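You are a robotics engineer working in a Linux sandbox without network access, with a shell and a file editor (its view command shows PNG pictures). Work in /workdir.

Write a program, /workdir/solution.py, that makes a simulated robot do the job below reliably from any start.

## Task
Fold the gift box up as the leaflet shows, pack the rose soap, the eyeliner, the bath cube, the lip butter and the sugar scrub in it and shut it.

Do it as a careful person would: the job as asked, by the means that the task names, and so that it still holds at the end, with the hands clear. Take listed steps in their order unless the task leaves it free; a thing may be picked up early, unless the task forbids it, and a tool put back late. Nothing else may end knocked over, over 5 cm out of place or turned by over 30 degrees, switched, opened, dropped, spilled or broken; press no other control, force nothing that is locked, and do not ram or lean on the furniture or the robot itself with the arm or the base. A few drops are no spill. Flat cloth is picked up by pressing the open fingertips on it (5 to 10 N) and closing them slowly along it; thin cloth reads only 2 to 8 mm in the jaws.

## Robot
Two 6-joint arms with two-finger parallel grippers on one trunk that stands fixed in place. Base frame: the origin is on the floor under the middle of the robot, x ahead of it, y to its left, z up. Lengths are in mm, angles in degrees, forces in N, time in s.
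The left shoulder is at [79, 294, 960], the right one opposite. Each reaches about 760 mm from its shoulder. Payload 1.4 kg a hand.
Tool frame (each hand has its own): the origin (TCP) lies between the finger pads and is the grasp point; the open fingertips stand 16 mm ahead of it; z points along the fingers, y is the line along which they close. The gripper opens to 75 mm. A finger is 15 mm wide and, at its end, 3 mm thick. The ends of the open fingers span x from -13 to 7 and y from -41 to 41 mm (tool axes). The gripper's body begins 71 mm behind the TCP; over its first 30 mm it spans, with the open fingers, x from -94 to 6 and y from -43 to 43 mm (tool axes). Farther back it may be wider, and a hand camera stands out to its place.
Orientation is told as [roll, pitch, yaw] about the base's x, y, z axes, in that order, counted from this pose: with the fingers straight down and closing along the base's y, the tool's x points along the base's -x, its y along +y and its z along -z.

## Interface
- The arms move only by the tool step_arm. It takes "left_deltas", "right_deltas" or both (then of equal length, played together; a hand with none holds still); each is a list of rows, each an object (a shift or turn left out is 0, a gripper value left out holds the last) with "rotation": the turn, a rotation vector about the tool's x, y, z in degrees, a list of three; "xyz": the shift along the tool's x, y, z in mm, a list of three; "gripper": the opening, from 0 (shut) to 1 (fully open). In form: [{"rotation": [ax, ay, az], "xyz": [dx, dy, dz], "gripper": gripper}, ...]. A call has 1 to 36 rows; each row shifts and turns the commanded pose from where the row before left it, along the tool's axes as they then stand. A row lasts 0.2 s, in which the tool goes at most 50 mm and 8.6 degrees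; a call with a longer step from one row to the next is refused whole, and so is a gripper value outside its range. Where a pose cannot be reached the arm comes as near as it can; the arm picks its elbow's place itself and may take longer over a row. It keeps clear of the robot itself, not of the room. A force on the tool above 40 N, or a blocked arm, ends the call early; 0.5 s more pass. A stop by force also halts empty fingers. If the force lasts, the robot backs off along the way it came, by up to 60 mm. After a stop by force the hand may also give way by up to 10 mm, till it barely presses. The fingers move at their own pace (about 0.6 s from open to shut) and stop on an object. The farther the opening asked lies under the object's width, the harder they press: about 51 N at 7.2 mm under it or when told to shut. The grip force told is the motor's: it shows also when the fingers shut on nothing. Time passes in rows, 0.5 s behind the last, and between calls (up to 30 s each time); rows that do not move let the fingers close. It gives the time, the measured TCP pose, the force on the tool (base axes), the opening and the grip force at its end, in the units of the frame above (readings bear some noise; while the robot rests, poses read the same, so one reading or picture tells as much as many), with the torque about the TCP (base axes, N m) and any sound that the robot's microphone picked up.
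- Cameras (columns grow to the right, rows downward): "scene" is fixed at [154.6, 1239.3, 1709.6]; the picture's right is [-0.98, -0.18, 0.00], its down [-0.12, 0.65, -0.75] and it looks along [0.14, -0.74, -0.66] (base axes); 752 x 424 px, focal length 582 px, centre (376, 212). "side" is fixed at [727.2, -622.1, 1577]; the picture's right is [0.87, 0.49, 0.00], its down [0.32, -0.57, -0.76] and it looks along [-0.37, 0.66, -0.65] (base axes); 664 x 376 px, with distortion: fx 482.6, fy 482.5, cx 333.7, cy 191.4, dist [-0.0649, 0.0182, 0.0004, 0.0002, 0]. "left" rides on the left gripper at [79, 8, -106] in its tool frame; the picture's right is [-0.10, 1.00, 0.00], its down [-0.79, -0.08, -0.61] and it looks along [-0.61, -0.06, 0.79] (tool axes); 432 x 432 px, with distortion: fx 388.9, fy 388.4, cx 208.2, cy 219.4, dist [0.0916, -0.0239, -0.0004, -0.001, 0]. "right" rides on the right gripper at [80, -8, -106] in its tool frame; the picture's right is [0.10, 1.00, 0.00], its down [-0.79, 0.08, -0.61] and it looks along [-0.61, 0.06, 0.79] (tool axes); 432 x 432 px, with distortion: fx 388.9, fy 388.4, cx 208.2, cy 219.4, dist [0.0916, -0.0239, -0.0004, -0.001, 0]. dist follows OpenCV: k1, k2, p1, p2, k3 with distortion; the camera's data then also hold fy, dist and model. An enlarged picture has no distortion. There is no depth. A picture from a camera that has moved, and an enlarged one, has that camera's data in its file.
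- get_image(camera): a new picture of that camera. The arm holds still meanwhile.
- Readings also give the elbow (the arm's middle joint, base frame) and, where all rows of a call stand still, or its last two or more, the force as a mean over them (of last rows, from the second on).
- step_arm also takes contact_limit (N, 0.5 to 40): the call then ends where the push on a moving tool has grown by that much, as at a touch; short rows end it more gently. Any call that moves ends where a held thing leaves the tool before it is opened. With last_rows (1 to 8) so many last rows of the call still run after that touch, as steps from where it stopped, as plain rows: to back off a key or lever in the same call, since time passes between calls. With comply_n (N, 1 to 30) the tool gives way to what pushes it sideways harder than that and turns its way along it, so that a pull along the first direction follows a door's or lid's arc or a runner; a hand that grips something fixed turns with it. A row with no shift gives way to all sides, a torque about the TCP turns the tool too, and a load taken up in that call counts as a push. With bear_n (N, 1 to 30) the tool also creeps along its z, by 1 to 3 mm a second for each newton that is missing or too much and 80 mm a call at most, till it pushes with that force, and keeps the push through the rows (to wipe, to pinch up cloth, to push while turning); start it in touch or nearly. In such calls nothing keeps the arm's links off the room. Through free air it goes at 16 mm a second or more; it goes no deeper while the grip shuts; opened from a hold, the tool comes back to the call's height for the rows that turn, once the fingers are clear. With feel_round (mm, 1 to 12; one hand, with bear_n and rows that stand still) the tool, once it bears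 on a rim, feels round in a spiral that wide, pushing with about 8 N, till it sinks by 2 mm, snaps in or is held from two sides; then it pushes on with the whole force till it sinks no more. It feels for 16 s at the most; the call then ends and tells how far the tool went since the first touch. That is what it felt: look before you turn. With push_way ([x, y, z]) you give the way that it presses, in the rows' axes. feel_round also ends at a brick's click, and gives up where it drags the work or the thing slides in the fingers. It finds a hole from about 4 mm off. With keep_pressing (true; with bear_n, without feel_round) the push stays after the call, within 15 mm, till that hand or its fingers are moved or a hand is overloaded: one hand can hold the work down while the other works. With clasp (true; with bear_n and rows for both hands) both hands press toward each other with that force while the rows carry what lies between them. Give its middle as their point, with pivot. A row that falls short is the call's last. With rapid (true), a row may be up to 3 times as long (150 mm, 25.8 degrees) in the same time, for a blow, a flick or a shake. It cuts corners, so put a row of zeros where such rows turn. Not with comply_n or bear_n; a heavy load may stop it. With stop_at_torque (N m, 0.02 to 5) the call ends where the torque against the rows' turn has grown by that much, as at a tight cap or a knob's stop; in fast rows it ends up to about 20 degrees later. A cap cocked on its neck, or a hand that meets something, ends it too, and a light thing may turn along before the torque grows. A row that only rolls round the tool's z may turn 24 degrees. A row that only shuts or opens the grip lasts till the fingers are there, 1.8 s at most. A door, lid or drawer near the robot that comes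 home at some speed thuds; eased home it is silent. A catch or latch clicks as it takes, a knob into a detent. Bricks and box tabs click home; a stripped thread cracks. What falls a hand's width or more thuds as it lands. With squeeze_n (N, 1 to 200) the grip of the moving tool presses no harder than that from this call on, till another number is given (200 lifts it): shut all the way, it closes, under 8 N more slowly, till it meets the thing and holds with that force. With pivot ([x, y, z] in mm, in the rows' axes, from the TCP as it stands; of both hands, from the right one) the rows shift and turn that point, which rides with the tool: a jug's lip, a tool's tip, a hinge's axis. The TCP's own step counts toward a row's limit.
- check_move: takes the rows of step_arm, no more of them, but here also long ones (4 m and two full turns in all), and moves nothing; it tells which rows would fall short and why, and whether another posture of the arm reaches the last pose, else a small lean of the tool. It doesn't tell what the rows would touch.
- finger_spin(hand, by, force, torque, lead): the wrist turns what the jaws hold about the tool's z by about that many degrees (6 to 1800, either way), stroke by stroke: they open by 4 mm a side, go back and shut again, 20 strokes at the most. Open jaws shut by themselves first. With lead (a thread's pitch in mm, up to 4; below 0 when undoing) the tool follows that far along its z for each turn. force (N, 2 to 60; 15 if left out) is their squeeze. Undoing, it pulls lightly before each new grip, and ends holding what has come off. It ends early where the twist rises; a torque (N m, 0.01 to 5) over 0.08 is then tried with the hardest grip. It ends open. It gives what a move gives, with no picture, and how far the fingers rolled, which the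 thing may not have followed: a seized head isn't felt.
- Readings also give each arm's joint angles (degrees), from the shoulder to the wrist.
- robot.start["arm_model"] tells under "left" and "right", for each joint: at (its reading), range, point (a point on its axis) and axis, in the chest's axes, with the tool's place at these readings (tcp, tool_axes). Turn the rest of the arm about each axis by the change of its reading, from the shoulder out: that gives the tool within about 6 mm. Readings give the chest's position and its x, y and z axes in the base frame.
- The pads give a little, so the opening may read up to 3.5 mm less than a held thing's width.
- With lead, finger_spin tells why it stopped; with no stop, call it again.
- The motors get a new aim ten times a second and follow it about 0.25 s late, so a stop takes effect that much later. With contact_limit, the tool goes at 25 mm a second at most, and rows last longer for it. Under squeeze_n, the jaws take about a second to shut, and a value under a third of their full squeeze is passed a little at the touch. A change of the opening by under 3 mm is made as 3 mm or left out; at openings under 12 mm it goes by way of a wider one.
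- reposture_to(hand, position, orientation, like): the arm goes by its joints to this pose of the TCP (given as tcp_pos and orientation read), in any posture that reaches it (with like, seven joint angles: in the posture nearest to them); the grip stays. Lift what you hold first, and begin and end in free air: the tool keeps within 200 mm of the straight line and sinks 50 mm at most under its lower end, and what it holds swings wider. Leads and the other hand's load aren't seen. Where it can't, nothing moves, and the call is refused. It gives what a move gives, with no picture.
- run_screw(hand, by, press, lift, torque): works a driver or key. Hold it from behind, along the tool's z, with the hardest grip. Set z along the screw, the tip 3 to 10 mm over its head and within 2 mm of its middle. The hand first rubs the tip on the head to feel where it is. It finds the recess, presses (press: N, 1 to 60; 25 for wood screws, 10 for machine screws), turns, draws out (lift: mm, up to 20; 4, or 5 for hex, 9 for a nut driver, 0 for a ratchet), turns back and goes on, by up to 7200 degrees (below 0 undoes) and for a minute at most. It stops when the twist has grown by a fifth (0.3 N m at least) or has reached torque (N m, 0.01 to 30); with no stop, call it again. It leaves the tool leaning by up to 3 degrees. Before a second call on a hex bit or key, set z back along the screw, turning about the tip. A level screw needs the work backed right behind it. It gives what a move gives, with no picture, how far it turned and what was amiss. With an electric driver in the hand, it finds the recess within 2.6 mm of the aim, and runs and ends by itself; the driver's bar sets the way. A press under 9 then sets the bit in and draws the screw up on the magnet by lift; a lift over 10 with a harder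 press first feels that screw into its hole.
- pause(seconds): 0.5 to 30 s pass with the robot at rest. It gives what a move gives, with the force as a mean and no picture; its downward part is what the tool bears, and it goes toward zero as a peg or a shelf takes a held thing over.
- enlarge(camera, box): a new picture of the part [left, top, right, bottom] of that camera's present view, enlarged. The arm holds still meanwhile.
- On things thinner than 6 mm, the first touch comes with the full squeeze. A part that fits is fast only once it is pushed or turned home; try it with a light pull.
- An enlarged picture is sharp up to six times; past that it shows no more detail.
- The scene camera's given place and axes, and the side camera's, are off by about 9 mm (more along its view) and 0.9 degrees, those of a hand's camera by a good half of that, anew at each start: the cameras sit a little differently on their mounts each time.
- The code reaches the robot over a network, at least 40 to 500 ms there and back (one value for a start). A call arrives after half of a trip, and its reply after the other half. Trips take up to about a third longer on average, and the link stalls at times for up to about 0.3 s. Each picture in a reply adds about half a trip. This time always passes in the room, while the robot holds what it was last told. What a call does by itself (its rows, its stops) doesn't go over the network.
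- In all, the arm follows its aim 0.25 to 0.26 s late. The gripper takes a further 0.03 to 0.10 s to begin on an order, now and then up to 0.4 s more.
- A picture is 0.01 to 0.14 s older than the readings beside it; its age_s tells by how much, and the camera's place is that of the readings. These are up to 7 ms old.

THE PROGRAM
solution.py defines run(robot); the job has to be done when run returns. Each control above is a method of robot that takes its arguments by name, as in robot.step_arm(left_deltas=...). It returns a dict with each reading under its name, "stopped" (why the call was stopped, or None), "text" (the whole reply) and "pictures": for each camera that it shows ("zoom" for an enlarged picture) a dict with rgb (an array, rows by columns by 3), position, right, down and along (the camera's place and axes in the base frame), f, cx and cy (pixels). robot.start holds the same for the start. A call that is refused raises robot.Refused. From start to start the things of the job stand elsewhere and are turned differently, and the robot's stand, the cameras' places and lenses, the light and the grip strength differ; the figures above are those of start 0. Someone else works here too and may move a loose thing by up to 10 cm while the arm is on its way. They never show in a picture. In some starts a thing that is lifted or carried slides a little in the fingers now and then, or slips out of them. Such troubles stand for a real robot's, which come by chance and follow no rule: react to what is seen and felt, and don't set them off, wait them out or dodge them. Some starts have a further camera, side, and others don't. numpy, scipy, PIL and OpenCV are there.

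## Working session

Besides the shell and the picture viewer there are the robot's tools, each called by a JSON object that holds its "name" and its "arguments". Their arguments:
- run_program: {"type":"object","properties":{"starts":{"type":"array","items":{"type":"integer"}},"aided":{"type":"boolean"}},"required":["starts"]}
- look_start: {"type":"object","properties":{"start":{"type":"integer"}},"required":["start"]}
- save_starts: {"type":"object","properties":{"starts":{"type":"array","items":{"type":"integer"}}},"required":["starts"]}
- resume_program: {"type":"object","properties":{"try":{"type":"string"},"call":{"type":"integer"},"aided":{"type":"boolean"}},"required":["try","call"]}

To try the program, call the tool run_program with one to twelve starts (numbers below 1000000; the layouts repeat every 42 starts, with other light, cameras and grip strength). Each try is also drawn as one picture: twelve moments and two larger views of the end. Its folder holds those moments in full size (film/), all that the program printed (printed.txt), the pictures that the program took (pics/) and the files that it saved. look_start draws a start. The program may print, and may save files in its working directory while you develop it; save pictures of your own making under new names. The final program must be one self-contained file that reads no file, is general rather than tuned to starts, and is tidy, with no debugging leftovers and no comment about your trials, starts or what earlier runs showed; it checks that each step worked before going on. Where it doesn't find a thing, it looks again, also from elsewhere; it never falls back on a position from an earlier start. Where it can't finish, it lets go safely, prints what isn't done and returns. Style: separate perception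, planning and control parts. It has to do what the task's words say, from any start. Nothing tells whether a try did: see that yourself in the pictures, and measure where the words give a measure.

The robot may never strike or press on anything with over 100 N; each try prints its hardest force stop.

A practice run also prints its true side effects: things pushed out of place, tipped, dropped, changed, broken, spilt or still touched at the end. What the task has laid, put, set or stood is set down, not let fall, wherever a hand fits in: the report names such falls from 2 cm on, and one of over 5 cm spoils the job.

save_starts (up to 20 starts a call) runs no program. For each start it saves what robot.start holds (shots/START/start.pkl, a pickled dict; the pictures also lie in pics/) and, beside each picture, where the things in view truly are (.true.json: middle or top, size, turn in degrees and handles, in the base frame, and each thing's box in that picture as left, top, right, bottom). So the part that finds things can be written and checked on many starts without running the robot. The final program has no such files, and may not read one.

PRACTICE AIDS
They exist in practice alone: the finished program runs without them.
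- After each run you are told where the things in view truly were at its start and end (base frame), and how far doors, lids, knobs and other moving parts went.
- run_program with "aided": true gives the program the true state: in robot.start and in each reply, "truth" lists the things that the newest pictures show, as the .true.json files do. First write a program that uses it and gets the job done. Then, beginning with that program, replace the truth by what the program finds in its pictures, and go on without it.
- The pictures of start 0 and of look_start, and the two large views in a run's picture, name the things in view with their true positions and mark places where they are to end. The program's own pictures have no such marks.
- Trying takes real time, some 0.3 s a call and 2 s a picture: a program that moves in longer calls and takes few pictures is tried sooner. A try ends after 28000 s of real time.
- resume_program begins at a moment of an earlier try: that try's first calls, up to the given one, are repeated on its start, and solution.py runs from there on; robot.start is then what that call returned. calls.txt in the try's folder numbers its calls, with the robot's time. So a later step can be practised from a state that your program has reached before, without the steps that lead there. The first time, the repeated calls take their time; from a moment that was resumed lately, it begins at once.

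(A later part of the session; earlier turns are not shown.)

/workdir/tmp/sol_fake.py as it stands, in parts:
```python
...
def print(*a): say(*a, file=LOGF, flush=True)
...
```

```bash
cd /workdir && cat src/j_lid.py
```

```text
# ======================================================================================
# Planning: the lid
# ======================================================================================

LID_LENGTH, TUCK_LENGTH = 162.9, 44.9
LID_CREASE = np.array([86.5, 54.5])  # v and height
RIDGE = np.array([-78.0, 56.0])  # v and height of the front wall's inner edge
HOOKED = 14.0  # how far a finger reaches over the ridge
TUCKED, SHUT = 169.0, 182.0  # swings of the lid


def swung(box, angle):
    """The box with the lid swung up from the table (180: shut). First the back wall rises, then the lid bends."""
    back = min(angle - box["lid"], 90)
    return box.bent({"back": back, "lid": angle - back})


def swing(box):
    return box["back"] + box["lid"]


def lid_lifts(box, side, peak=62):
    """Ways to take the lid by its tuck, lift it off the table with the back wall, and let it down till it rests."""
    angles = np.r_[np.linspace(box["back"], peak, 14), np.linspace(peak, rest_angle(peak), 6)[1:]]
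    boxes = [box.bent({"back": angle, "tuck": min(box["tuck"], max(110 - angle, box["tuck"] - 20))})
             for angle in angles]
    moves = []
    for u, lean, flip in itertools.product((0, -35, 35), (0, 15, -15, 30, -30), (1, -1)):
        steps = [Step(Pose(b.on("tuck", u, 302.4 + 20) + b.rotations[INDEX["lid"], :, 1] * b["back"] / 30,
                           hand_axes(box.axes[:, 1], swing(b) + b["tuck"] - 90, lean, flip)), 0) for b in boxes]
        opened = replace(steps[0], opening=24)
        moves.append(Move(side, Step(opened.pose.backed(50), 24), [opened, steps[0]] + steps, ("tuck",),
                          0.1 * abs(u) + 0.4 * abs(lean), boxes[:1] * 2 + boxes, 16))
    return moves


def lid_push(box, axes, u, reach, moment=CREASE):
    """The step at which the shut fingers bear on the outside of the lid, `reach` from its crease."""
    toward = box.rotations[INDEX["lid"], :, 2]
    lead = max(finger_lead(axes, toward, LID_LENGTH - reach), 0)
    return fingertip_at(box.on("lid", u, 139.5 + reach, -CARD / 2 - lead), axes, toward, moment / reach)


def behind_lid(box, step):
    """The step from which fingers come under the lid, clear of its end."""
    v = ((box.corners() - step.pose.point) @ box.axes[:, 1]).max()
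    return step.pressing(NO_FORCE).shifted((max(v, 0) + 25) * box.axes[:, 1] + 15 * UP)


def back_pushes(box, side):
    """Ways to push the back wall upright.

    A push on the lid may bend the lid's crease instead. So the fingers only lift the lid out of their way,
    run down it, and push on the wall itself.
    """
    moves = []
    for slant, u, lean, flip in itertools.product((60, 53, 46), (0, 30, -30), (0, 15, -15), (1, -1)):
        axes, steep = hand_axes(box.axes[:, 1], -slant, lean, flip), max(126 - slant + box["lid"] / 4, swing(box))
        keys = np.r_[np.linspace((max(swing(box) - 8, 7), 130), (steep, 130), 12),
                     np.linspace((steep, 130), (steep, 50), 6)[1:]]
        boxes = [swung(box, angle) for angle, _ in keys]
        steps = [lid_push(b, axes, u, reach, CREASE / 2) for b, (_, reach) in zip(boxes, keys)]
        steps += steps[-1].line(Step(Pose(box.at(u, 137, 22), axes), 0), 5)
        walls = [box.bent({"back": angle}) for angle in np.linspace(36, 90, 8)]
        steps += [fingertip_at(b.on("back", u, 86.5 + 36, -CARD / 2), axes,
                               b.rotations[INDEX["back"], :, 2], b["back"] / 18) for b in walls]
        boxes += boxes[-1:] * 5 + walls
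        hover, peak = behind_lid(box, steps[0]), len(steps)
        steps += steps[-1].pressing(NO_FORCE).line(Step(Pose(box.at(u, 220, 45), axes), 0), 10)
        boxes[len(keys):] = walls[-1:] * (len(steps) - len(keys))
        moves.append(Move(side, hover, steps, ("back", "lid", "tuck"),
                          0.8 * (60 - slant) + 0.1 * abs(u) + 0.3 * abs(lean), boxes, peak))
    return moves


def astride(box, u, slant, lean, flip, slack=1.5):
    """The step at which the jaws stand astride the front wall, with the inner finger hooked over its ridge."""
    opening = (10 + HOOKED * sind(slant) + slack) / cosd(slant)
    pad = [0, flip * (opening - slack) / 2, -HOOKED]
    return Step(Pose.placing(pad, box.at(u, *RIDGE), hand_axes(box.axes[:, 1], slant, lean, flip)), opening)


def on_finger(box, slant, depth):
    """The box with the tuck's end on or just before the back of the hooked finger, at a depth behind its tip."""
    along, across = depth - HOOKED, np.interp(depth, (0, 32, 80), (2.5, 7.5, 22))
    ahead = LID_CREASE[0] - RIDGE[0] + along * sind(slant) - across * cosd(slant)
    up = RIDGE[1] - LID_CREASE[1] + along * cosd(slant) + across * sind(slant)
    cosine = (ahead**2 + up**2 - LID_LENGTH**2 - TUCK_LENGTH**2) / (2 * LID_LENGTH * TUCK_LENGTH)
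    tuck = max(np.degrees(np.arccos(min(cosine, 1))), box["tuck"])
    slope = bearing((ahead, up)) + bearing((LID_LENGTH + TUCK_LENGTH * cosd(tuck), TUCK_LENGTH * sind(tuck)))
    return box.bent({"back": 90, "lid": 90 - slope, "tuck": tuck})


def shutting(box):
    """Rows of the box's state, the slant of the hooked finger and how far it is drawn out, and the lid's resistance.

    The lid comes over till the tuck's end is at the hooked finger. That finger rights itself, which bends the tuck,
    and then guides it into the box like a shoehorn.
    """
    first = np.interp(box["tuck"], (30, 60), (55, 41))
    bending = [(on_finger(box, slant, depth), slant, 0, 2) for slant, depth in np.linspace((first, 66), (16, 54), 9)]
    rows = [(swung(box, angle), first, 0, 1)
            for angle in np.linspace(swing(box) - 8, swing(bending[0][0]), 25)] + bending
    bent = bending[-1][0].bent({"lid": 0, "tuck": 100})
    rows += [(swung(bent, angle), 16, 0, 3.5) for angle in np.linspace(swing(bending[-1][0]), TUCKED, 11)[1:]]
    rows += [(swung(bent, TUCKED + drawn / 12), 16 + drawn / 3, drawn, 3.5) for drawn in (0, 5, 10, 16, 24, 36, 50)]
    return rows + [(swung(bent, angle), *rows[-1][1:]) for angle in np.linspace(swing(rows[-1][0]), SHUT, 7)[1:]]


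def shoehorns(box, side):
    """Ways to hold the box by its front wall and to guide the tuck in."""
    rows, moves = shutting(box), []
    boxes = [row[0].bent({"tuck": 100}) for row in rows]
    for u, lean, flip in itertools.product((0, -20, 20), (0, 12, -12, 24, -24), (1, -1)):
        steps = [astride(box, u, slant, lean, flip, 1.5 + min(drawn, 10)).shifted(UP * drawn)
                 for _, slant, drawn, _ in rows]
        opened = astride(box, u, rows[0][1], lean, flip, 14)
        moves.append(Move(side, opened.shifted(UP * 55), [opened] + steps[1:], FRONT_WALL + ("tuck", "lid"),
                          0.1 * abs(u) + 0.5 * abs(lean), boxes))
    return moves


def lid_pushes(box, side):
    """Ways to push the lid over from behind and down."""
    rows, moves = shutting(box), []
    for u, yaw, slant in itertools.product((0, 30, -30), range(0, 360, 30), (38, 30, 46)):
        upright, steps = box.axes @ hand_axes(heading(yaw)), []
        for state, _, _, resistance in rows:
            axes = turn(-box.axes[:, 0] * np.interp(swing(state), (110, 150), (slant, 26))) @ upright
            steps.append(lid_push(state, axes, u, np.interp(swing(state), (65, 95), (130, 100)), resistance * CREASE))
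        lead = finger_lead(steps[0].pose.axes, rows[0][0].rotations[INDEX["lid"], :, 2], 33)
        moves.append(Move(side, behind_lid(box, steps[0]), steps, ("lid", "tuck"),
                          0.1 * abs(u) + 0.3 * abs(slant - 38) + 0.5 * max(lead, 0), [row[0] for row in rows]))
    return moves


def plan_shut(world):
    return plan_pair(world, shoehorns(world.box, "right"), lid_pushes(world.box, "left"))


def floor_holds(box):
    """Ways for the right hand to hold the floor down, clear of the rising lid."""
    spots = [("base", u, v, 0.1 * (v + 45) + 0.1 * abs(u)) for u in (0, -40, 40) for v in (-45, -20)]
    return [replace(hold, steps=2 * hold.steps, boxes=[box, swung(box, 92)])
            for hold in holds_on(box, "right", spots, 20)]


def plan_back(world):
    return plan_pair(world, floor_holds(world.box), back_pushes(world.box, "left"))


def plan_lift(world):
    """The lid is lifted off the table where the back wall can then be raised, and the box be packed and shut."""
    box = world.box
    lifted, standing = (replace(world, box=swung(box, angle)) for angle in (20, 42))
    later = packing_cost(standing)
    for planner, state in ((plan_shut, standing), (plan_back, lifted)):
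        if later == np.inf or (later := later + planner(state).cost) == np.inf:
            return Plan()
    plan = plan_pair(world, floor_holds(box), lid_lifts(box, "left"))
    return Plan(plan.cost + later, plan.moves)


# ======================================================================================
# Planning: the gifts
# ======================================================================================

BEDS = {"rose soap": (-28, 36), "eyeliner": (0, -48), "bath cube": (34, 36),
        "lip butter": (-30, -11), "sugar scrub": (29, -10)}
LOW_CARRY, HIGH_CARRY = 30.0, 72.0
# Kinds of holds: their leans, skews and tilts, and whether they take the near end.
PLAIN = (0, 15, -15, 30, -30, 42, -45), (0,), (0,), (False,)
AWKWARD = range(-45, 46, 9), (0, 10, -10, 20, -20, 32, -32), (0, 14, -14), (False,)
REMOTE = (36, 42, 46, -36, -42, -46), *AWKWARD[1:3], (True,)


@dataclass(frozen=True, eq=False)
class Grip:
    """A hand's hold on a gift: the bearing of the jaws in the gift's axes, and the hand's lean and tilt.

    Jaws that come askew turn the gift as they close. A gift at the end of the arm's reach is taken by its `near_end`.
    """
    side: str
    gift: Gift
    across: float
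    lean: float
    skew: float
    tilt: float
    near_end: bool

    @property
    def width(self):
        return self.gift.size[0 if self.across % 180 == 0 else 1]

    @property
    def offset(self):
        return self.near_end * (4 if self.gift.round else (sum(self.gift.size[:2]) - self.width) * 0.4)

    @property
    def place(self):
        return self.gift.place + [0, 0, self.skew]

    def step(self, place, level, opening=0.0):
        """Where the hand is when the gift lies at a place."""
        across = heading(place[2] + self.across)
        height = 4 + 6 * cosd(self.lean) + 7 * abs(sind(self.lean)) + self.width / 2 * abs(sind(self.tilt))
        point = flat(place, level + height) + np.sign(self.lean) * self.offset * cross(UP, across)
        return Step(Pose.placing([0, 0, -6], point, hand_axes(across, self.tilt, self.lean)), opening)

    def around(self, gap):
        width = self.width if self.gift.round else (self.width + 20 * abs(sind(self.skew))) / cosd(self.skew)
        return self.step(self.place, self.gift.level, min(width + 2 * gap, JAWS))

    @property
    def lookout(self):
        """The step at which the open hand points at the gift from above the box's walls."""
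        pose = self.around(0).pose
        return Step(pose.backed(-45 / pose.axes[2, 2]).shifted(UP * 12), JAWS)


def grips(world, gift, kind=PLAIN):
    """The holds of a kind that can be taken on a gift where it lies, each with its cost."""
    found = []
    bearings = range(0, 360, 30) if gift.round else (90, 270, 0, 180) if gift.size[0] < 62 else (90, 270)
    for side, *choice in itertools.product(SIGN, bearings, *kind):
        grip = Grip(side, gift, *choice)
        if abs(grip.skew) > (10 if gift.round else 72 - grip.width):
            continue
        step = grip.around(9)
        room = world.without(gift).alone(side).room(side, [step, step.shifted(UP * 35), grip.lookout], ("base",))
        if room > 0:
            cost = 0.5 * (abs(grip.lean) + grip.width + grip.offset - min(room, 10))
            cost += abs(grip.skew) + 2 * abs(grip.tilt) + 0.03 * world.effort(side, world.posture(side, step))
            found.append((cost, grip))
    return sorted(found, key=lambda pair: pair[0])


def carry_way(world, grip, place, level):
    """Steps that take a gift low over the table, and over the wall of the box where they must, to a place; or None."""
    gift, box, radius = grip.gift, world.box, grip.gift.radius
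    start, goal = np.r_[grip.place, gift.level], np.r_[place, level]
    middle = (start + goal)[:2] / 2
    for via in (middle, box.at(0, -160)[:2], middle - [80, 0], middle - [160, 60]):
        legs = np.linalg.norm([via - start[:2], goal[:2] - via], axis=1)
        count = int(max(legs.sum() / 18, abs(goal[2] - start[2]) / 7)) + 3
        way = np.linspace(start, goal, count)
        for axis, corners in enumerate(zip(start, via, goal)):
            way[:, axis] = np.interp(np.linspace(0, legs.sum(), count), (0, legs[0], legs.sum()), corners)
        centres = np.c_[way[:, :2], np.full(count, TABLE_Z + LOW_CARRY + 10)]
        way[:, 3] = TABLE_Z + np.interp(box.distances(centres).min(0) - radius, (30, 75), (HIGH_CARRY, LOW_CARRY))
        centres[:, 2] = way[:, 3] + radius
        leaflet = beyond_leaflet(centres - UP * radius, world.leaflet)
        if min(leaflet.min() - 15, box.distances(centres).min() - 4) < radius:
            continue
        way = np.r_[np.linspace(start, way[0], 4)[1:-1], way, np.linspace(way[-1], goal, 5)[1:]]
        steps = [grip.step(point[:3], point[3], grip.width) for point in way]
        if world.room(grip.side, steps[::-2], ("base",)) > 0:
            return [replace(step, opening=0) for step in steps]
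    return None


def best_carry(world, holds, goals, level):
    """The best of some holds and its way with the gift to one of some places (x, y, yaw, cost); or None."""
    options = []
    for cost, grip in holds:
        free = world.without(grip.gift).alone(grip.side)
        for *place, extra in goals:
            for turned in wrap(place[2] - grip.place[2]) + np.array([0, -360, 360]):
                if abs(turned) < 200:
                    goal = np.r_[place[:2], grip.place[2] + turned]
                    options.append((cost + extra + 0.03 * abs(turned), grip, free, goal))
    best, best_cost = None, np.inf
    for cost, grip, free, place in sorted(options, key=lambda option: option[0])[::len(options) // 15000 + 1]:
        if cost - 12 >= best_cost:
            break
        released = grip.step(place, level, grip.width + 8)
        room = free.room(grip.side, [released, released.shifted(UP * HOVER)], ("base",))
        if room > 0 and cost - 2 * min(room, 6) < best_cost and (steps := carry_way(free, grip, place, level)):
            best, best_cost = (grip, place, steps), cost - 2 * min(room, 6)
    return best


def plan_carry(world, gift, goals, level, kinds=(PLAIN, AWKWARD, REMOTE)):
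    """The hold on a gift, the place it goes to and the steps that take it there; or None."""
    return next(filter(None, (best_carry(world, grips(world, gift, kind), goals, level) for kind in kinds)), None)


def beds(box, gift):
    """Places for a gift in the box, with their costs."""
    skews = {turned: 0 if gift.round else abs(wrap(turned, gift.period)) for turned in range(0, 360, 15)}
    return [(*box.at(*BEDS[gift.name])[:2], box.place[2] + turned, 0.4 * skew)
            for turned, skew in skews.items() if (gift.size[0] - gift.size[1]) * sind(skew) < 11]


def bedded(box, gift, tolerance):
    return gift.set_down and np.linalg.norm(box.local(gift.middle)[:2] - BEDS[gift.name]) < tolerance


def packing_cost(world):
    """How far the right hand has to lean for the farthest bed; more if gifts have to be passed to the left one."""
    gift = next(gift for gift in all_gifts() if BEDS[gift.name] == max(BEDS.values()))
    gift.found(np.array(beds(world.box, gift)[0][:3]) + [6, 6, 0], FLOOR_Z)
    holds = grips(world, gift, ((24, 33, 42, -24, -33, -42), (0, 30, -30), *PLAIN[2:]))
    return min((0.8 * (abs(grip.lean) - 24) + 50 * (grip.side == "left") for _, grip in holds), default=np.inf)


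# ======================================================================================
# Planning: where to work
# ======================================================================================

HOME = np.array([395.0, 135.0, 0.0])  # where both arms reach the box well
HANDY = np.array([420.0, -150.0])  # where the right arm can take any hold on a gift
MOVING_COST = 14.0


def slide(box, place):
    """The box on its way to a place."""
    count = int(max(np.linalg.norm((place - box.place)[:2]) / 14, abs(place[2] - box.place[2]) / 3)) + 2
    return [box.moved(between) for between in np.linspace(box.place, place, count)]


def pulls(boxes, side):
    """Ways to slide the box by a side wall that stands."""
    moves = []
    for name, v, lean, flip in itertools.product(SIDES, (0, 35, -35), (0, 15, -15, 30, -30), (1, -1)):
        if boxes[0][name] > 60:
            sign = PANELS[name].outward[0]
            slanted = [hand_axes(sign * box.axes[:, 0], box[name] - 90, lean, flip) for box in boxes]
            steps = [Step(Pose(box.on(name, sign * 104, v), axes), 0) for box, axes in zip(boxes, slanted)]
            steps[0] = replace(steps[0], opening=30)
            moves.append(Move(side, steps[0].shifted(UP * 55), steps, (name,),
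                              0.05 * abs(v - 20) + 0.3 * abs(lean), boxes))
    return moves


def drags(boxes, side):
    """Ways to slide the flat blank with the open fingertips; it follows best if they bear on its middle."""
    moves, lying = [], tuple(name for name in NAMES if boxes[0].corners([name])[:, 2].max() < FLOOR_Z + 2)
    for u, v, yaw, lean in itertools.product((0, -40, 40, -80), (60, 20, 110), range(0, 360, 30), (0, 15, -15, 30)):
        contact = np.array([7.0 * np.sign(lean), 0, 0])
        poses = [Pose.placing(contact, box.at(u, v, CARD), box.axes @ hand_axes(heading(yaw), 0, lean))
                 for box in boxes]
        pull = (poses[-1].point - poses[0].point) / max(np.linalg.norm(poses[-1].point - poses[0].point), 15)
        steps = [Step(pose, JAWS, 12 * (0.4 * pull - UP), contact) for pose in poses]
        moves.append(Move(side, Step(poses[0], JAWS).shifted(UP * HOVER), steps,
                          lying, 0.2 * np.hypot(u, v - 60) + 0.4 * abs(lean), boxes))
    return moves


def plan_slide(world, place):
    boxes = slide(world.box, place)
    return plan_one(world.alone("left"), pulls(boxes, "left") or drags(boxes, "left"))


def beyond_work(points, boxes, spheres=()):
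    """Distance of sets of points to some states of the box, as seen from above, and to the spheres of arms at work."""
    listed = points.reshape(-1, 3)
    distances = [box.distances(listed * [1, 1, 0] + UP * (TABLE_Z + height)).min(0)
                 for box in boxes for height in (2, 20)]
    for centres in spheres:
        low = centres[:, 2] - RADII < TABLE_Z + 70
        distances.append((spatial.distance.cdist(listed, centres[low]) - RADII[low]).min(1, initial=np.inf))
    return np.min(distances, 0).reshape(points.shape[:-1]).min(-1)


def in_the_way(gifts, boxes, spheres=()):
    return [gift for gift in gifts if gift.level == TABLE_Z and beyond_work(gift.top(gift.place), boxes, spheres) < 12]


def crowding_cost(world, fixed, boxes, plan):
    """The cost of the gifts that lie in the way of some work and for which no other place is free."""
    cost, spheres = 0, world.swept(plan.moves)
    for gift in in_the_way(world.without(*fixed).gifts, boxes, spheres):
        if places := aside_places(world, gift, boxes, spheres):
            world = replace(world, gifts=world.without(gift).gifts + [replace(gift, place=np.array(places[0][:3]))])
        else:
            cost += 60
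    return cost


def best_place(world, planner, fixed):
    """The place for the box at which some work is best done, if it is worth moving for, and the plan for it there.

    Gifts other than the `fixed` ones count as a cost only, since they can be set aside.
    """
    box, bare = world.box, replace(world, gifts=fixed)
    chosen, best_plan = None, planner(bare)
    best_cost, hoped = best_plan.cost + crowding_cost(world, fixed, [box], best_plan), 28.0
    usual = grid(HOME, (100, 180, 20), (20, 45, 10))
    places = np.r_[usual, grid(HOME + [10, -22, -5], (100, 180, 30), (20, 45, 10))]
    extras = (MOVING_COST + (0 if max(box[name] for name in SIDES) > 60 else 25)
              + np.linalg.norm((places - HOME) * [0.12, 0.06, 0.35], axis=1))
    extras[len(usual):] += 30
    gap = min(beyond_leaflet(box.carry(EDGE_PANEL, EDGE_POINT), world.leaflet).min() - 2, 15)
    for extra, place in sorted(zip(extras, places), key=lambda pair: pair[0]):
        if extra + 0.8 * min(best_plan.cost, hoped) >= best_cost:
            break
        boxes = [box.moved(between) for between in np.linspace(box.place, place, 6)[1:]]
        overhang = world.table.beyond(boxes[-1].corners(["base"])).max()
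        if (overhang > 60 or in_the_way(fixed, boxes)
                or min(beyond_leaflet(b.carry(EDGE_PANEL, EDGE_POINT), world.leaflet).min() for b in boxes) < gap):
            continue
        extra += 6 * len(in_the_way(world.gifts, boxes)) + max(overhang - 30, 0)
        plan, hoped = planner(replace(bare, box=boxes[-1])), hoped + 0.7
        if extra + plan.cost < best_cost:
            extra += crowding_cost(world, fixed, slide(box, place), plan)
        if extra + plan.cost < best_cost:
            nearby = max(planner(replace(bare, box=box.moved(place + shift * X))).cost for shift in (-6, 6))
            cost = extra + plan.cost + np.clip(nearby - plan.cost, 0, 15)
            if cost < best_cost and plan_slide(bare, place).moves:
                chosen, best_plan, best_cost = place, plan, cost
    return chosen, best_plan


def aside_places(world, gift, boxes, spheres):
    """Free places for a gift, with their costs: best is well clear of all later work, and easy to reach."""
    turning = gift.period / 3
    places = grid((440, -130, gift.place[2]), (240, 300, 0 if gift.round else turning), (20, 20, turning))
    reach = np.linalg.norm((places - SHOULDER["right"])[:, :2], axis=1)
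    known = (world.table.beyond(places) < 12) & (reach < 650)
    places, reach = places[known], reach[known]
    tops = gift.top(places)
    gaps = np.min([other.distance(tops).min(1) for other in world.without(gift).gifts], 0)
    room = np.minimum(beyond_work(tops, boxes[::-3] + boxes[:1], spheres),
                      beyond_leaflet(tops, world.leaflet).min(1) - 10)
    later = beyond_work(tops, [Box.blank(*HOME), Box.blank(*HOME - 60 * Y)])
    shortfalls = np.maximum([70 - later, 45 - gaps, 35 - room, reach - 520,
                             290 - places[:, 0], world.table.beyond(places) + 10], 0)
    costs = [0.3, 0.4, 0.6, 0.1, 0.3, 0.3] @ shortfalls + 0.03 * np.linalg.norm(places - gift.place, axis=1)
    free = [(*places[i], costs[i]) for i in np.argsort(costs) if room[i] > 19 and gaps[i] > 15]
    return free[:60] + free[60::len(free) // 100 + 1]


def next_aside(world, gifts, boxes, spheres):
    """One of some gifts that can be set aside, or else a neighbour that hems one in, and the places for it; or None."""
    neighbours = [other for other in world.without(*gifts).gifts for gift in gifts
                  if gift.distance(other.middle) < 110
                  and len(grips(world.without(other), gift)) > 2 * len(grips(world, gift))]
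    for gift in gifts + neighbours:
        places = [place for place in aside_places(world, gift, boxes, spheres)
                  if np.linalg.norm(place[:2] - gift.place[:2]) > 15]
        if plan_carry(world, gift, places, TABLE_Z):
            return gift, places, TABLE_Z
    return None


def halts(world, gift):
    """Places from which a gift can be taken to its bed; failing those, places where it is easier to reach."""
    places = aside_places(world, gift, [world.box], ())
    yield [place for place in places[::2] if plan_carry(
        world.without(gift), replace(gift, place=np.array(place[:3])), beds(world.box, gift), FLOOR_Z, [PLAIN])]
    distances = np.linalg.norm([place[:2] - HANDY for place in [gift.place] + places], axis=1)
    yield [(*place[:3], distance / 2) for place, distance in zip(places, distances[1:]) if distance < distances[0] - 30]


def next_to_pack(world, gifts):
    """Which gift to carry next, where, and at what level: to its bed, or to where it can be gripped for that."""
    outside = [gift for gift in gifts if gift.level == TABLE_Z]
    errands = itertools.chain(((gift, beds(world.box, gift), FLOOR_Z) for gift in gifts),
                              ((gift, places, TABLE_Z) for gift in outside for places in halts(world, gift)))
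    rounds = zip(([PLAIN], [AWKWARD, REMOTE]), itertools.tee(errands))
    return next((errand for kinds, listed in rounds for errand in listed if plan_carry(world, *errand, kinds)), None)
```

```bash
cd /workdir && for r in 061 062 063; do for d in runs/${r}_*; do echo -n "$(basename $d): "; grep "MARK pack\|MARK raise_back" $d/log.txt | cut -c1-260 | tail -1; done; done; cat dev2/common.py | head -120
```

```text
061_start505: 061_start515: MARK pack 693 t1516 wall3850 cpu479 354,89,10 fro=90 inn=91 lbe=85 lfe=90 ls=89 rbe=85 rfe=90 rs=89 top=88
061_start516: MARK pack 684 t1307 wall2913 cpu290 396,81,11 fro=90 inn=94 lbe=85 lfe=90 ls=89 rbe=85 rfe=90 rs=89 top=85
061_start518: MARK pack 730 t1364 wall3106 cpu310 447,3,1 bac=37 fro=90 inn=93 lbe=86 lfe=90 ls=90 rbe=85 rs=89 top=86
061_start520: MARK pack 755 t1519 wall3816 cpu446 395,48,10 fro=90 inn=91 lfe=90 ls=90 rfe=90 rs=89 top=88 tuc=64
061_start521: MARK pack 690 t1549 wall3271 cpu201 459,-16,21 fro=90 inn=93 lfe=90 ls=89 lid=17 rbe=84 rfe=90 rs=89 top=86
061_start524: MARK pack 636 t1461 wall3552 cpu368 368,93,10 fro=90 inn=94 lfe=90 ls=89 lid=15 rfe=90 rs=89 top=86 tuc=57
061_start527: MARK pack 782 t1518 wall3502 cpu256 475,-49,-1 fro=90 inn=90 lfe=90 ls=90 lw=87 rbe=85 rfe=90 rs=89 top=89
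061_start528: MARK pack 726 t1385 wall3537 cpu424 379,64,9 fro=90 inn=96 lbe=87 lfe=90 ls=89 rbe=84 rfe=90 rs=89 top=83
061_start530: MARK pack 805 t1684 wall3955 cpu550 413,54,10 fro=90 inn=92 lbe=88 lfe=90 ls=89 rbe=86 rfe=90 rs=90 top=87
061_start531: MARK pack 655 t1254 wall2499 cpu114 422,-77,21 fro=90 inn=100 lbe=84 lfe=90 ls=89 rbe=84 rfe=90 rs=89 top=79
061_start535: MARK pack 765 t1415 wall3620 cpu455 391,88,9 fro=90 inn=96 lbe=87 lfe=90 ls=89 rbe=85 rfe=90 rs=89 top=83
062_start547: MARK pack 900 t1636 wall3503 cpu228 476,0,1 fro=90 inn=91 lbe=86 lfe=90 ls=90 rbe=85 rfe=90 rs=89 top=88
062_start554: MARK pack 713 t1718 wall4371 cpu488 397,96,11 fro=90 inn=91 lbe=87 lfe=90 ls=89 rbe=86 rfe=90 rs=89 top=88
062_start556: MARK pack 812 t1866 wall4256 cpu317 411,4,8 bac=39 inn=102 lbe=87 lfe=90 ls=89 rbe=84 rs=88 top=77 tuc=58
062_start557: MARK pack 725 t1522 wall3755 cpu375 371,71,8 fro=90 inn=94 lfe=90 ls=89 lid=15 rbe=85 rfe=90 rs=89 top=85
062_start569: MARK pack 810 t1698 wall3561 cpu210 475,-40,0 fro=90 inn=92 lbe=87 lfe=90 ls=90 rbe=85 rfe=90 rs=89 top=87
062_start572: MARK pack 821 t1599 wall3935 cpu385 409,52,10 fro=90 inn=101 lfe=90 ls=89 rfe=90 rs=89 top=78 tuc=65
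062_start577: MARK pack 793 t1518 wall4183 cpu491 385,93,9 fro=90 inn=91 lbe=88 lfe=90 ls=89 rbe=85 rfe=90 rs=89 top=88
062_start581: MARK pack 684 t1458 wall4241 cpu543 382,90,9 bac=39 inn=99 lbe=85 lfe=90 ls=89 lw=92 rbe=85 rs=89 top=80
062_start583: MARK pack 751 t1605 wall4245 cpu467 426,50,10 fro=90 inn=92 lbe=87 lfe=90 ls=90 rfe=90 rs=89 top=88 tuc=64
062_start584: MARK pack 808 t1667 wall3774 cpu302 448,-44,1 fro=90 inn=94 lbe=86 lfe=90 ls=89 rbe=85 rfe=90 rs=89 top=86
062_start585: MARK pack 720 t1546 wall4532 cpu756 400,86,10 fro=90 inn=95 lbe=86 lfe=90 ls=89 rbe=85 rfe=90 rs=89 top=84
062_start589: MARK pack 952 t1982 wall4260 cpu292 476,-51,-1 bac=37 fro=90 inn=93 lbe=85 ls=89 rbe=86 rfe=90 rs=89 top=86
063_start630: MARK pack 742 t1538 wall3990 cpu532 365,69,11 fro=90 inn=88 lbe=85 lfe=90 ls=89 rbe=85 rfe=90 rs=89 top=91
063_start632: MARK pack 764 t1409 wall3037 cpu287 453,-36,1 fro=90 inn=89 lbe=85 lfe=90 ls=89 rbe=85 rfe=90 rs=89 top=90
063_start633: MARK pack 674 t1599 wall3999 cpu447 375,85,8 fro=90 inn=90 lbe=86 lfe=90 ls=89 rbe=85 rfe=90 rs=89 top=89
063_start636: MARK pack 604 t1177 wall2159 cpu79 408,5,0 fro=90 inn=91 lbe=86 lfe=90 ls=90 rbe=85 rfe=90 rs=89 top=88
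063_start643: MARK pack 649 t1536 wall4048 cpu551 376,91,9 bac=39 fro=90 inn=91 lbe=86 ls=89 rbe=85 rfe=90 rs=89 top=88
063_start645: MARK pack 733 t1611 wall4109 cpu442 382,78,9 fro=90 inn=91 lbe=86 lfe=90 ls=89 rbe=85 rfe=90 rs=89 top=88
063_start651: MARK pack 661 t1637 wall3734 cpu307 378,93,10 fro=90 inn=92 lbe=87 lfe=90 ls=89 rbe=85 rfe=90 rs=89 top=88
063_start652: MARK pack 694 t1630 wall4049 cpu442 375,88,9 fro=90 inn=91 lbe=86 lfe=90 ls=89 rbe=85 rfe=90 rs=89 top=88
063_start655: MARK pack 727 t1415 wall3890 cpu518 387,94,11 fro=90 inn=90 lbe=86 lfe=90 ls=89 rbe=85 rfe=90 rs=89 top=89
063_start659: MARK pack 657 t1260 wall3989 cpu637 368,75,9 fro=90 inn=90 lbe=85 lfe=90 ls=89 rbe=85 rfe=90 rs=89 top=89
063_start663: MARK pack 757 t1649 wall4138 cpu484 412,47,9 bac=36 inn=91 lbe=85 ls=89 lw=98 lid=12 rbe=85 rs=89 top=88
063_start664: MARK pack 710 t1476 wall3012 cpu258 451,-1,10 fro=90 inn=89 lbe=86 lfe=90 ls=89 rbe=85 rfe=90 rs=89 top=91
def mstr(job, m):
    if isinstance(m, Stroke): return '%s %s a%.0f in%.0f top%d lean%d K%.1f' % (type(m).__name__, short(m.flap.creases[-1]), m.angle, m.inside, m.top, m.lean, job.world.stiffness(m.side, m.start))
    p = m.steps[0].pose; return '%s at %s z %s x %s c%.0f' % (m.side[0], job.box.local(p.point).astype(int), np.round(p.axes[:, 2] @ job.box.axes, 1), np.round(p.axes[:, 0] @ job.box.axes, 1), m.cost)
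def hook(cls, name, before=None, after=None):
    f = getattr(cls, name)
    def g(job, *a, **k):
        t = time.process_time()
        if before: before(job, *a)
        r = f(job, *a, **k)
        if after: after(job, r, time.process_time() - t, *a)
        return r
    setattr(cls, name, g)
def fresh(): return {n: a for n, a in tangles().items() if n in INDEX and DEV['truth'][n]['call'] > DEV.get('since', 0)}
RESCUE = False
def _inspect(job):
    DEV['since'] = DEV['calls']; DEV['group'] = DEV['calls']; err = None
    try: _inspect0(job)
    except Trouble as e: err = e
    DEV['group'] = None; T = fresh(); bad = {n: job.box[n] - a for n, a in T.items() if abs(job.box[n] - a) > 7 and n not in ("top", "inner") and a > -3}; d = job.box.place - tplace()
    print('SEEN', 'n%d' % sum(v['call'] > DEV['since'] for v in DEV['views']), '%d,%d,%d' % tuple(job.box.place), ' '.join('%s=%.0f' % (short(n), job.box[n]) + ('(%+.0f)' % (job.box[n] - T[n]) if abs(job.box[n] - T.get(n, job.box[n])) > 2 else '') for n in sorted(NAMES[1:]) if abs(job.box[n]) > 5 or n in bad))
    if T and (bad or err or np.abs(d).max() > 20):
        print('WRONG', err, bad, d)
        if RESCUE:
            for n, a in T.items():
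                if n in bad or job.belief.spread(n) > 3: job.belief.expect_angle(n, a, 1.5)
            job.belief.expect(place=tplace() + getattr(job, 'off', 0), shift=3); job.look('scene'); job.look_well(job.idle, (220, 380)); err = None
    elif T: job.off = d
    if err: raise err
    if not job.busy: mark(job, 'seen', True)
_inspect0 = Worker.inspect; Worker.inspect = _inspect
_init0 = Trouble.__init__
def _tinit(self, *a): Exception.__init__(self, *a); print('TROUBLE', DEV['calls'], *a)
Trouble.__init__ = _tinit
TASKS = 'find_box find_gifts fold_sides fold_ears roll_front fold_lid_flaps raise_back seat_front pack shut'.split()
for _n in TASKS: hook(Folder, _n, after=lambda job, r, t, n=_n: mark(job, n))
hook(Folder, 'arrange', after=lambda job, r, t, p, work: print('PLAN', DEV['calls'], '%.0fs' % t, ' | '.join(mstr(job, m) for m in r)))
hook(Folder, 'slide', before=lambda job, m: print('SLIDE', job.box.place, m.boxes[-1].place, m.work[:1], mstr(job, m)))
def gerr(job, g, place):
    t = DEV['truth'].get(g.name)
    return '' if not t or place is None else 'err %s tilt %s z%.0f' % (np.r_[place[:2] - t['centre'][:2] - getattr(job, 'off', np.zeros(3))[:2], 0 if g.round else wrap(place[2] - t['yaw'], 180)].astype(int), t['tilt'], t['foot_top_z'][0])
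def _sight(job, r, t, g, view):
    print('  sight #%d' % view.call, view.name, short(g.name), '%.2f' % r[0], None if r[1] is None else r[1].astype(int), gerr(job, g, r[1]))
    DEV['views'].append(dict(call=view.call, name=view.name, meta=view.meta, png=view.jpg, postures=view.postures, openings=view.openings, mean=job.belief.mean.copy(), cov=job.belief.covariance.copy(), truth=copy.deepcopy(DEV['truth']), gift=g.name, leaflet=job.leaflet, found=r))
hook(Carrier, 'sight', after=_sight)
hook(Carrier, 'reach_for', after=lambda job, r, t, g, *a: print('CARRY', DEV['calls'], g.name, r[0].side, r[0].across, r[0].lean, g.place.astype(int), r[1].astype(int)))
hook(Carrier, 'carry', after=lambda job, *a: mark(job, 'carried', True))
hook(Hands, 'grip', after=lambda h, r, t, side, o: show(JOB[0], side, 'grip'))
_run0 = run
def whole(skip=(), stop=None):
    def body(job):
        globals()['Folder'] = lambda robot: job
        for n in list(skip) + (TASKS[TASKS.index(stop):] if stop else []): setattr(job, n, lambda: None)
        _run0(job.hands.robot); print('END t%.0f' % job.hands.reading['time'], tstr())
    return wrap_run(body, Folder)
```

```bash
cd /workdir && cat src/e_belief.py; python3 tmp/sum42.py 3 11 21
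```

```text
# ======================================================================================
# Perception: one estimate of the box and of the errors of arms and cameras
# ======================================================================================

MOUNT_SPREAD, MOUNT_PLAY = [2.5, 3.5, 5.5, 0.4, 0.4, 0.4], [0.15, 0.15, 0.15, 0.02, 0.02, 0.02]
ARM_SPREAD = [10.0, 5.0, 2.5, 0.45, 0.7, 0.6, 0.8, 0.8, 2.6, 1.3, 2.8] + MOUNT_SPREAD
ARM_PLAY = np.array([0.1, 0.1, 0.1, 0.01, 0.01, 0.1, 0.04, 0.04, 0.1, 0.1, 0.06] + MOUNT_PLAY)
FIXED_SPREAD = [6.0, 6.0, 10.0, 0.7, 0.7, 0.7]
FIXED_PLAY = np.array([0.3, 0.3, 0.5, 0.02, 0.02, 0.02])
BOX_VALUES = 2 + len(NAMES)
_ENDS = np.cumsum([0, BOX_VALUES] + 2 * [len(ARM_SPREAD)] + 2 * [len(FIXED_SPREAD)])
BLOCKS = {name: slice(*_ENDS[i:i + 2]) for i, name in enumerate(("box", "left", "right", "scene", "side"))}
EDGE_STEP = 0.3
GOOD_FIT = 0.6
DOUBT = 6.0
# The angles that are tried for a crease. The low back wall shows little by itself, so it is tried with the lid.
SWEEPS = {("front",): grid([50], [50], [1.5]),
          ("back", "lid"): np.array([(back, lid) for back, lid in grid((46, 44), (44, 52), (4, 0.9))
                                     if -48 < lid - back < 24])}
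SWEEPS.update({(name,): np.arange(-14 if "ear" in name else 0, 126, 2.0)[:, None]
               for name in NAMES[1:] if name not in ("front", "top", "back", "lid")})


class Belief:
    """Mean and covariance, refined with each picture by fitting the box's edges."""

    def __init__(self):
        spread = [200, 200, 40] + [0.2] * (BOX_VALUES - 3) + 2 * ARM_SPREAD + 2 * FIXED_SPREAD
        self.mean, self.covariance = np.zeros(len(spread)), np.diag(np.square(spread))
        self.evidence, self.support = {}, {}

    @property
    def box(self):
        return Box(self.mean[:BOX_VALUES])

    def spread(self, name):
        return np.sqrt(self.covariance[Box.slot(name), Box.slot(name)])

    def model(self, side):
        return ArmModel(side, self.mean[BLOCKS[side]])

    def camera(self, view):
        return view.camera(self.mean[BLOCKS[view.name]])[0]

    def mask(self, view):
        view.mask_robot(self.camera(view), {side: self.model(side) for side in SIGN})

    def loosen(self, slots, spreads):
        self.covariance[slots, slots] += np.square(spreads)

    def expect_angle(self, name, angle, spread):
        slot = Box.slot(name)
        self.mean[slot] = angle
        self.covariance[slot], self.covariance[:, slot] = 0, 0
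        self.loosen(slot, spread)
        self.evidence[name], self.support[name] = 0, 0

    def expect(self, angles=None, place=None, shift=8.0):
        """Allow for what a hand's work may have done to the box; `angles` gives mean and spread for some creases."""
        self.mean[:3] = self.box.place if place is None else place
        self.loosen([0, 1, 2], [shift, shift, 0.35 * shift])
        self.evidence, self.support = {}, {}
        self.loosen(np.arange(3, BOX_VALUES), np.where(self.mean[3:BOX_VALUES] > 8, 0.7, 0.3))
        for name, (angle, spread) in (angles or {}).items():
            self.expect_angle(name, angle, spread)

    def drop_doubts(self):
        """Take the creases that no picture has shown to be as they were."""
        for name in NAMES[1:]:
            if self.spread(name) > 2.5:
                self.expect_angle(name, self.box[name], 2.5)

    def find_blank(self, view):
        """Search the whole table for the flat blank; tells how well it was found."""
        self.mask(view)
        camera = self.camera(view)
        points, outward = outline_of(Box.blank(0, 0, 0), UP * 1e5, None, 3)
        place, score = narrow_down(lambda places, inset: card_scores(view, camera, points, inset * outward, places),
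                                   (430, 200, 0), (240, 360, 180), (30, 30, 9), (22, 12, 6))
        self.mean[:3] = place
        return score

    def update(self, view):
        """Fit a picture; gives the share of the expected edges that it shows. A poor fit changes nothing.

        The box is first searched for, as far as the doubt about it goes.
        """
        self.mask(view)
        block, play = BLOCKS[view.name], ARM_PLAY if view.name in SIGN else FIXED_PLAY
        size, known = len(self.mean), copy.deepcopy(self)
        state = np.concatenate([self.mean, 0 * play])
        state[:3] = self._search_place(view)
        share = 0.0
        for radius in (12, 8, 5, None, 5, 3.5, 3, 3):
            camera, twists = view.camera(state[block] + state[size:])
            box = Box(state[:BOX_VALUES])
            if radius is None:
                state[:BOX_VALUES] = known._search_angles(view, camera, box).values
                continue
            prior = np.concatenate([known.mean, 0 * play])
            weights = linalg.block_diag(np.linalg.inv(known.covariance), np.diag(play**-2))
            edges, pixels, normals, gradients = Edges.of(box, camera.position, known.sure_panels()).seen(view, camera)
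            if len(pixels) < 15:
                return 0.0
            offsets, found = self._nearest_steps(view, edges, pixels, normals, radius)
            slopes = np.zeros((len(offsets), len(state)))
            slopes[:, :BOX_VALUES] = twist_slopes(edges.points, gradients, box_twists(box))
            slopes[:, 3:BOX_VALUES] *= BELOW[1:, edges.panel].T
            slopes[:, block] = slopes[:, size:] = -twist_slopes(edges.points, gradients, twists)
            blur = np.where(edges.cut, 0.55 - 0.3 * edges.shade, 0.9)
            noise = np.hypot(max(radius / 5, 0.6), np.linalg.norm(gradients, axis=1) * blur)
            tips = self._fingertip_terms(view, camera, twists, state)
            step = np.zeros_like(state)
            for _ in range(5):
                misfit = (offsets - slopes @ step) / noise
                trust = found / (1 + (misfit / 1.5)**2)**2 / noise**2 / 5
                information = weights + slopes.T @ (slopes * trust[:, None]) + tips[0]
                step = np.linalg.solve(information, slopes.T @ (trust * offsets) + tips[1] + weights @ (prior - state))
            state += step
            if radius <= 5:
                share = np.mean(found & (np.abs(misfit) < 2.5)) + 1e-6
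        if share > GOOD_FIT:
            self.evidence, self.support = known.evidence, known.support
            self.mean, self.covariance = state[:size], np.linalg.inv(information)[:size, :size]
        return share

    def promise(self, view):
        """How much a view would tell: the gain in information, and more if it shows panels that are in doubt."""
        block, box = BLOCKS[view.name], self.box
        camera, twists = view.camera(self.mean[block])
        self.mask(view)
        edges, _, _, gradients = Edges.of(box, camera.position).seen(view, camera)
        moving = twist_slopes(edges.points, gradients, box_twists(box))
        moving[:, 3:] *= BELOW[1:, edges.panel].T
        slopes = np.hstack([moving, -twist_slopes(edges.points, gradients, twists)]) / 2
        slots = np.r_[BLOCKS["box"], block]
        play = np.diag(np.r_[np.zeros(BOX_VALUES), ARM_PLAY if view.name in SIGN else FIXED_PLAY]**2)
        covariance = self.covariance[np.ix_(slots, slots)]
        gain = np.linalg.slogdet(np.eye(len(slots)) + slopes.T @ slopes @ (covariance + play))[1]
        gain -= np.linalg.slogdet(np.eye(len(slots)) + slopes.T @ slopes @ play)[1]
        telling = (np.abs(moving[:, 3:]) > 0.25)[edges.cut].sum(0)
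        return gain / 2 + 2 * np.tanh(telling / 20)[self.doubts()[3:] > 2].sum()

    def doubts(self):
        """The spread of the box's values, as far as it doesn't come from the errors of arms and cameras."""
        return np.sqrt(np.diag(np.linalg.inv(np.linalg.inv(self.covariance)[:BOX_VALUES, :BOX_VALUES])))

    def sure_panels(self, given=()):
        doubtful = np.array([False] + [self.spread(name) > DOUBT and name not in given for name in NAMES[1:]])
        return ~BELOW[doubtful].any(0)

    @staticmethod
    def _nearest_steps(view, edges, pixels, normals, radius):
        shifts = np.arange(-radius - 1, radius + 1.1, 0.5)
        contrast = view.contrast(edges, pixels, normals, shifts[None])
        best = np.clip((contrast * np.exp(-0.5 * (shifts / radius)**2)).argmax(1), 1, len(shifts) - 2)
        before, peak, after = (contrast[np.arange(len(best)), best + k] for k in (-1, 0, 1))
        fine = np.clip(0.5 * (before - after) / np.minimum(before - 2 * peak + after, -1e-6), -1, 1)
        return shifts[best] + 0.5 * fine + 0.2, peak > EDGE_STEP

    def _fingertip_terms(self, view, camera, twists, state):
        """What the fingertips in a hand's own picture tell about its camera's mount."""
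        information, pull = np.zeros((len(state), len(state))), np.zeros(len(state))
        if view.name in SIGN and view.openings[view.name] > JAWS - 3:
            block = BLOCKS[view.name]
            pose = ArmModel(view.name, state[block] + state[len(self.mean):]).pose(view.postures[view.name])
            for jaw in (-1, 1):
                tip = pose.at((FINGERTIP + Y * view.openings[view.name] / 2) * [1, jaw, 1])
                pixel = camera.project(tip)
                found = view.fingertip(pixel)
                if found is not None:
                    slopes = np.zeros((2, len(state)))
                    gradients = (camera.project(tip + np.eye(3)) - pixel).T
                    slopes[:, block.stop - 6:block.stop] = -twist_slopes(tip, gradients, twists[-6:])
                    trust = 0.2 / (1 + np.sum((found - pixel)**2) / 100)
                    information += trust * slopes.T @ slopes
                    pull += trust * slopes.T @ (found - pixel)
        return information, pull

    def _search_place(self, view):
        camera, twists = view.camera(self.mean[BLOCKS[view.name]])
        box = self.box
        edges, _, _, gradients = Edges.of(box, camera.position, self.sure_panels()).seen(view, camera)
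        if np.sum(edges.kind == OUTLINE) < 15:
            return box.place
        slopes = np.zeros((len(gradients), len(self.mean)))
        slopes[:, :3] = twist_slopes(edges.points, gradients, box_twists(box)[:3])
        slopes[:, BLOCKS[view.name]] = -twist_slopes(edges.points, gradients, twists)
        doubt = np.sqrt(((slopes @ self.covariance) * slopes).sum(1)) / np.linalg.norm(gradients, axis=1)
        reach = min(2.5 * np.percentile(doubt, 80), 130)
        points, outward = outline_of(box, camera.position, self.sure_panels(), 2)
        place = box.place
        while reach > 3:
            step = max(reach / 6, 2)
            places = grid(place, (reach, reach, min(reach / 3.5, 25)), (step, step, step / 2.5))
            scores = card_scores(view, camera, points, (0.5 * step + 1.5) * outward, places)
            place = places[(scores * (1 - 0.1 * np.linalg.norm((places - place)[:, :2], axis=1) / reach)).argmax()]
            reach = 1.5 * step if step > 2 else 0
        unmoved, moved = (edge_support(view, camera, state, self.sure_panels()) for state in (box, box.moved(place)))
        return box.place if unmoved > max(moved, 0) else place

    def _search_angles(self, view, camera, box):
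        """Try each crease that is in doubt through its range, and take the angle once the pictures so far agree on one.

        A crease also comes into doubt when the pictures lack its panel's edges.
        """
        for names, angles in SWEEPS.items():
            first, step = names[0], angles[1, -1] - angles[0, -1]
            if not self.sure_panels()[INDEX[PANELS[first].parent]]:
                continue
            if max(map(self.spread, names)) <= DOUBT:
                support = edge_support(view, camera, box, np.isin(NAMES, names))
                self.support[first] = self.support.get(first, 0) + support
                if self.support[first] > -6:
                    continue
                for name in names:
                    self.expect_angle(name, box[name], 15)
            panels, states = self.sure_panels(names), [box.bent(dict(zip(names, row))) for row in angles]
            supports = np.array([edge_support(view, camera, state, panels, BELOW[INDEX[first]]) for state in states])
            self.evidence[first] = self.evidence.get(first, 0) + supports
            whole, own = self.evidence[first].T
            surprise = sum(((column - box[name]) / self.spread(name))**2 for name, column in zip(names, angles.T))
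            scores = whole - np.minimum(surprise, 5)
            likely = scores > scores.max() - 4
            if own[scores.argmax()] > 4 and np.ptp(angles[likely], axis=0).max() < 10.5 * step:
                found = dict(zip(names, np.average(angles, 0, np.exp(scores - scores.max()) * likely)))
                for name, angle in found.items():
                    self.expect_angle(name, angle, 2.5 * step)
                box = box.bent(found)
        return box


def outline_of(box, eye, panels, stride):
    """Points on the box's outline against the room, and the directions out of it, in the box's own axes."""
    edges = Edges.of(box, eye, panels)
    edges = edges.only(np.flatnonzero(edges.kind == OUTLINE)[::stride])
    return box.local(edges.points) + UP * TABLE_Z, edges.away @ box.axes


def card_scores(view, camera, points, outward, places):
    return outline_scores(view, camera, view.pinkness.clip(0.2, 0.5), points - outward, points + outward, places, 0.25)


def edge_support(view, camera, box, panels, part=None):
    """How many more of the edges of some panels a picture shows than it lacks."""
    edges, pixels, normals, gradients = Edges.of(box, camera.position, panels).seen(view, camera)
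    shifts = np.outer(0.7 + 1.2 * np.linalg.norm(gradients, axis=1), np.linspace(-1, 1, 5))
    shown = np.clip(view.contrast(edges, pixels, normals, shifts).max(1) / (2 * EDGE_STEP), 0, 1) - 0.55
    return shown.sum() if part is None else (shown.sum(), shown[part[edges.panel]].sum())
3 | P395,135,-10 | P395,135,0 |
11 P375,90,20 | P395,135,-10 | P395,135,0
21 c P375,90,20 | P395,180,0 P355,135,10
```

```bash
cd /workdir && cat > tmp/t130.py <<'E'
import glob,re,sys
for r in sys.argv[1:]:
    for d in sorted(glob.glob(f'runs/{r}_*')):
        L=open(d+'/log.txt').read().split('\n')
        out=[];stage=None;strokes=[]
        last=None;plan=None
        for l in L:
            if l.startswith('PLAN') and ' tuc ' in l: plan=l.split(' ',3)[3]
            if l.startswith('SEEN'):
                m=re.search(r'tuc=(\S+)',l); last=m.group(1) if m else None
                if plan: strokes.append(plan.split()[0][0]+plan.split()[4][3:]+'>'+str(last)); plan=None
            if l.startswith('MARK seat_front') or l.startswith('MARK raise_back'): out.append(last)
        n=sum('PLAN' in l for l in L[[i for i,l in enumerate(L) if l.startswith('MARK pack')][0]:]) if any(l.startswith('MARK pack') for l in L) else None
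        print(d[5:],strokes,out,'shuts',n)
E
python3 tmp/t130.py 060 061 062 063; ps aux | grep fake.py | head; nproc
```

```text
061_start505 [] [] shuts None
061_start515 ['P50>24', 'P50>38', 'S45>65'] ['63'] shuts 1
061_start516 ['P50>21', 'P50>37', 'S45>67'] ['64'] shuts 1
061_start518 ['P50>21', 'P50>37', 'S45>67'] ['66'] shuts 1
061_start520 ['P50>23', 'P50>40', 'S45>66'] ['62'] shuts 1
061_start521 ['P50>26(+2)', 'P50>40', 'S45>65'] ['62'] shuts 1
061_start524 ['P50>23', 'P50>38', 'S45>65'] ['58'] shuts 1
061_start527 ['P50>22', 'P50>37', 'S45>65'] ['63'] shuts 1
061_start528 ['P50>23', 'P50>39', 'S45>64'] ['61(+5)'] shuts 1
061_start530 ['P50>21', 'P50>37', 'S45>65'] ['63'] shuts 1
061_start531 ['P50>24', 'P50>39', 'S45>64'] ['59'] shuts 1
061_start535 ['P50>24', 'P50>38', 'S45>70(+5)'] ['64'] shuts 1
062_start547 ['P50>24', 'P50>40', 'S45>66'] ['64'] shuts 1
062_start554 ['P50>23', 'P50>43', 'S45>67'] ['66'] shuts 1
062_start556 ['P30>14', 'P30>23', 'P30>27', 'P30>32', 'S45>67'] ['61(+3)'] shuts 1
062_start557 ['P50>25', 'P50>42', 'S45>66'] ['61(+5)'] shuts 1
062_start569 ['P45>20', 'P45>35', 'S45>63'] ['62'] shuts 1
062_start572 ['P50>23', 'P50>41', 'S45>67'] ['66'] shuts 1
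062_start577 ['P40>18', 'P40>30', 'S40>65'] ['64'] shuts 1
062_start581 ['P50>23', 'P50>39', 'S45>66'] ['62(+6)'] shuts 1
062_start583 ['P50>23', 'P50>40', 'S45>65'] ['64'] shuts 1
062_start584 ['P45>21', 'P45>37', 'S45>62'] ['61(-3)'] shuts 1
062_start585 ['P50>23', 'P50>41', 'S45>66'] ['61'] shuts 1
062_start589 ['P50>23', 'P50>41', 'S45>68'] ['67'] shuts 1
063_start630 ['P50>22', 'P50>39', 'S45>65'] ['62(+5)', '14(-43)'] shuts 1
063_start632 ['P50>23', 'P50>40', 'S45>65'] ['64', '64'] shuts 1
063_start633 ['P50>24', 'P50>41', 'S45>67'] ['65', '66'] shuts 1
063_start636 ['P50>25', 'P50>41', 'S45>65'] ['64', '63'] shuts 1
063_start643 ['P50>24', 'P50>50', 'S35>63'] ['59', '60'] shuts 1
063_start645 ['P50>21', 'P50>40', 'S45>66'] ['61(+3)', '61(+3)'] shuts 1
063_start651 ['P50>22', 'P50>54'] ['52', '52'] shuts 2
063_start652 ['P30>11', 'P30>23(+3)', 'P30>27', 'P30>31', 'S45>65'] ['64', '64'] shuts 1
063_start655 ['P50>23', 'P50>40', 'S45>64'] ['64', '64'] shuts 1
063_start659 ['P50>23', 'P50>40', 'S45>68'] ['63(+6)', '58'] shuts 1
063_start663 ['P50>23', 'P50>41', 'S45>67'] ['64', '58(-6)'] shuts 1
063_start664 ['P50>25', 'P50>42', 'S45>66'] ['64', '64'] shuts 1
agent    16753  0.0  0.0   3660  2408 ?        S    17:29   0:00 xargs -P2 -I{} python3 tmp/fake.py {} q
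agent    17038  0.0  0.0   4320  2632 ?        S    17:30   0:00 grep fake.py
2
```

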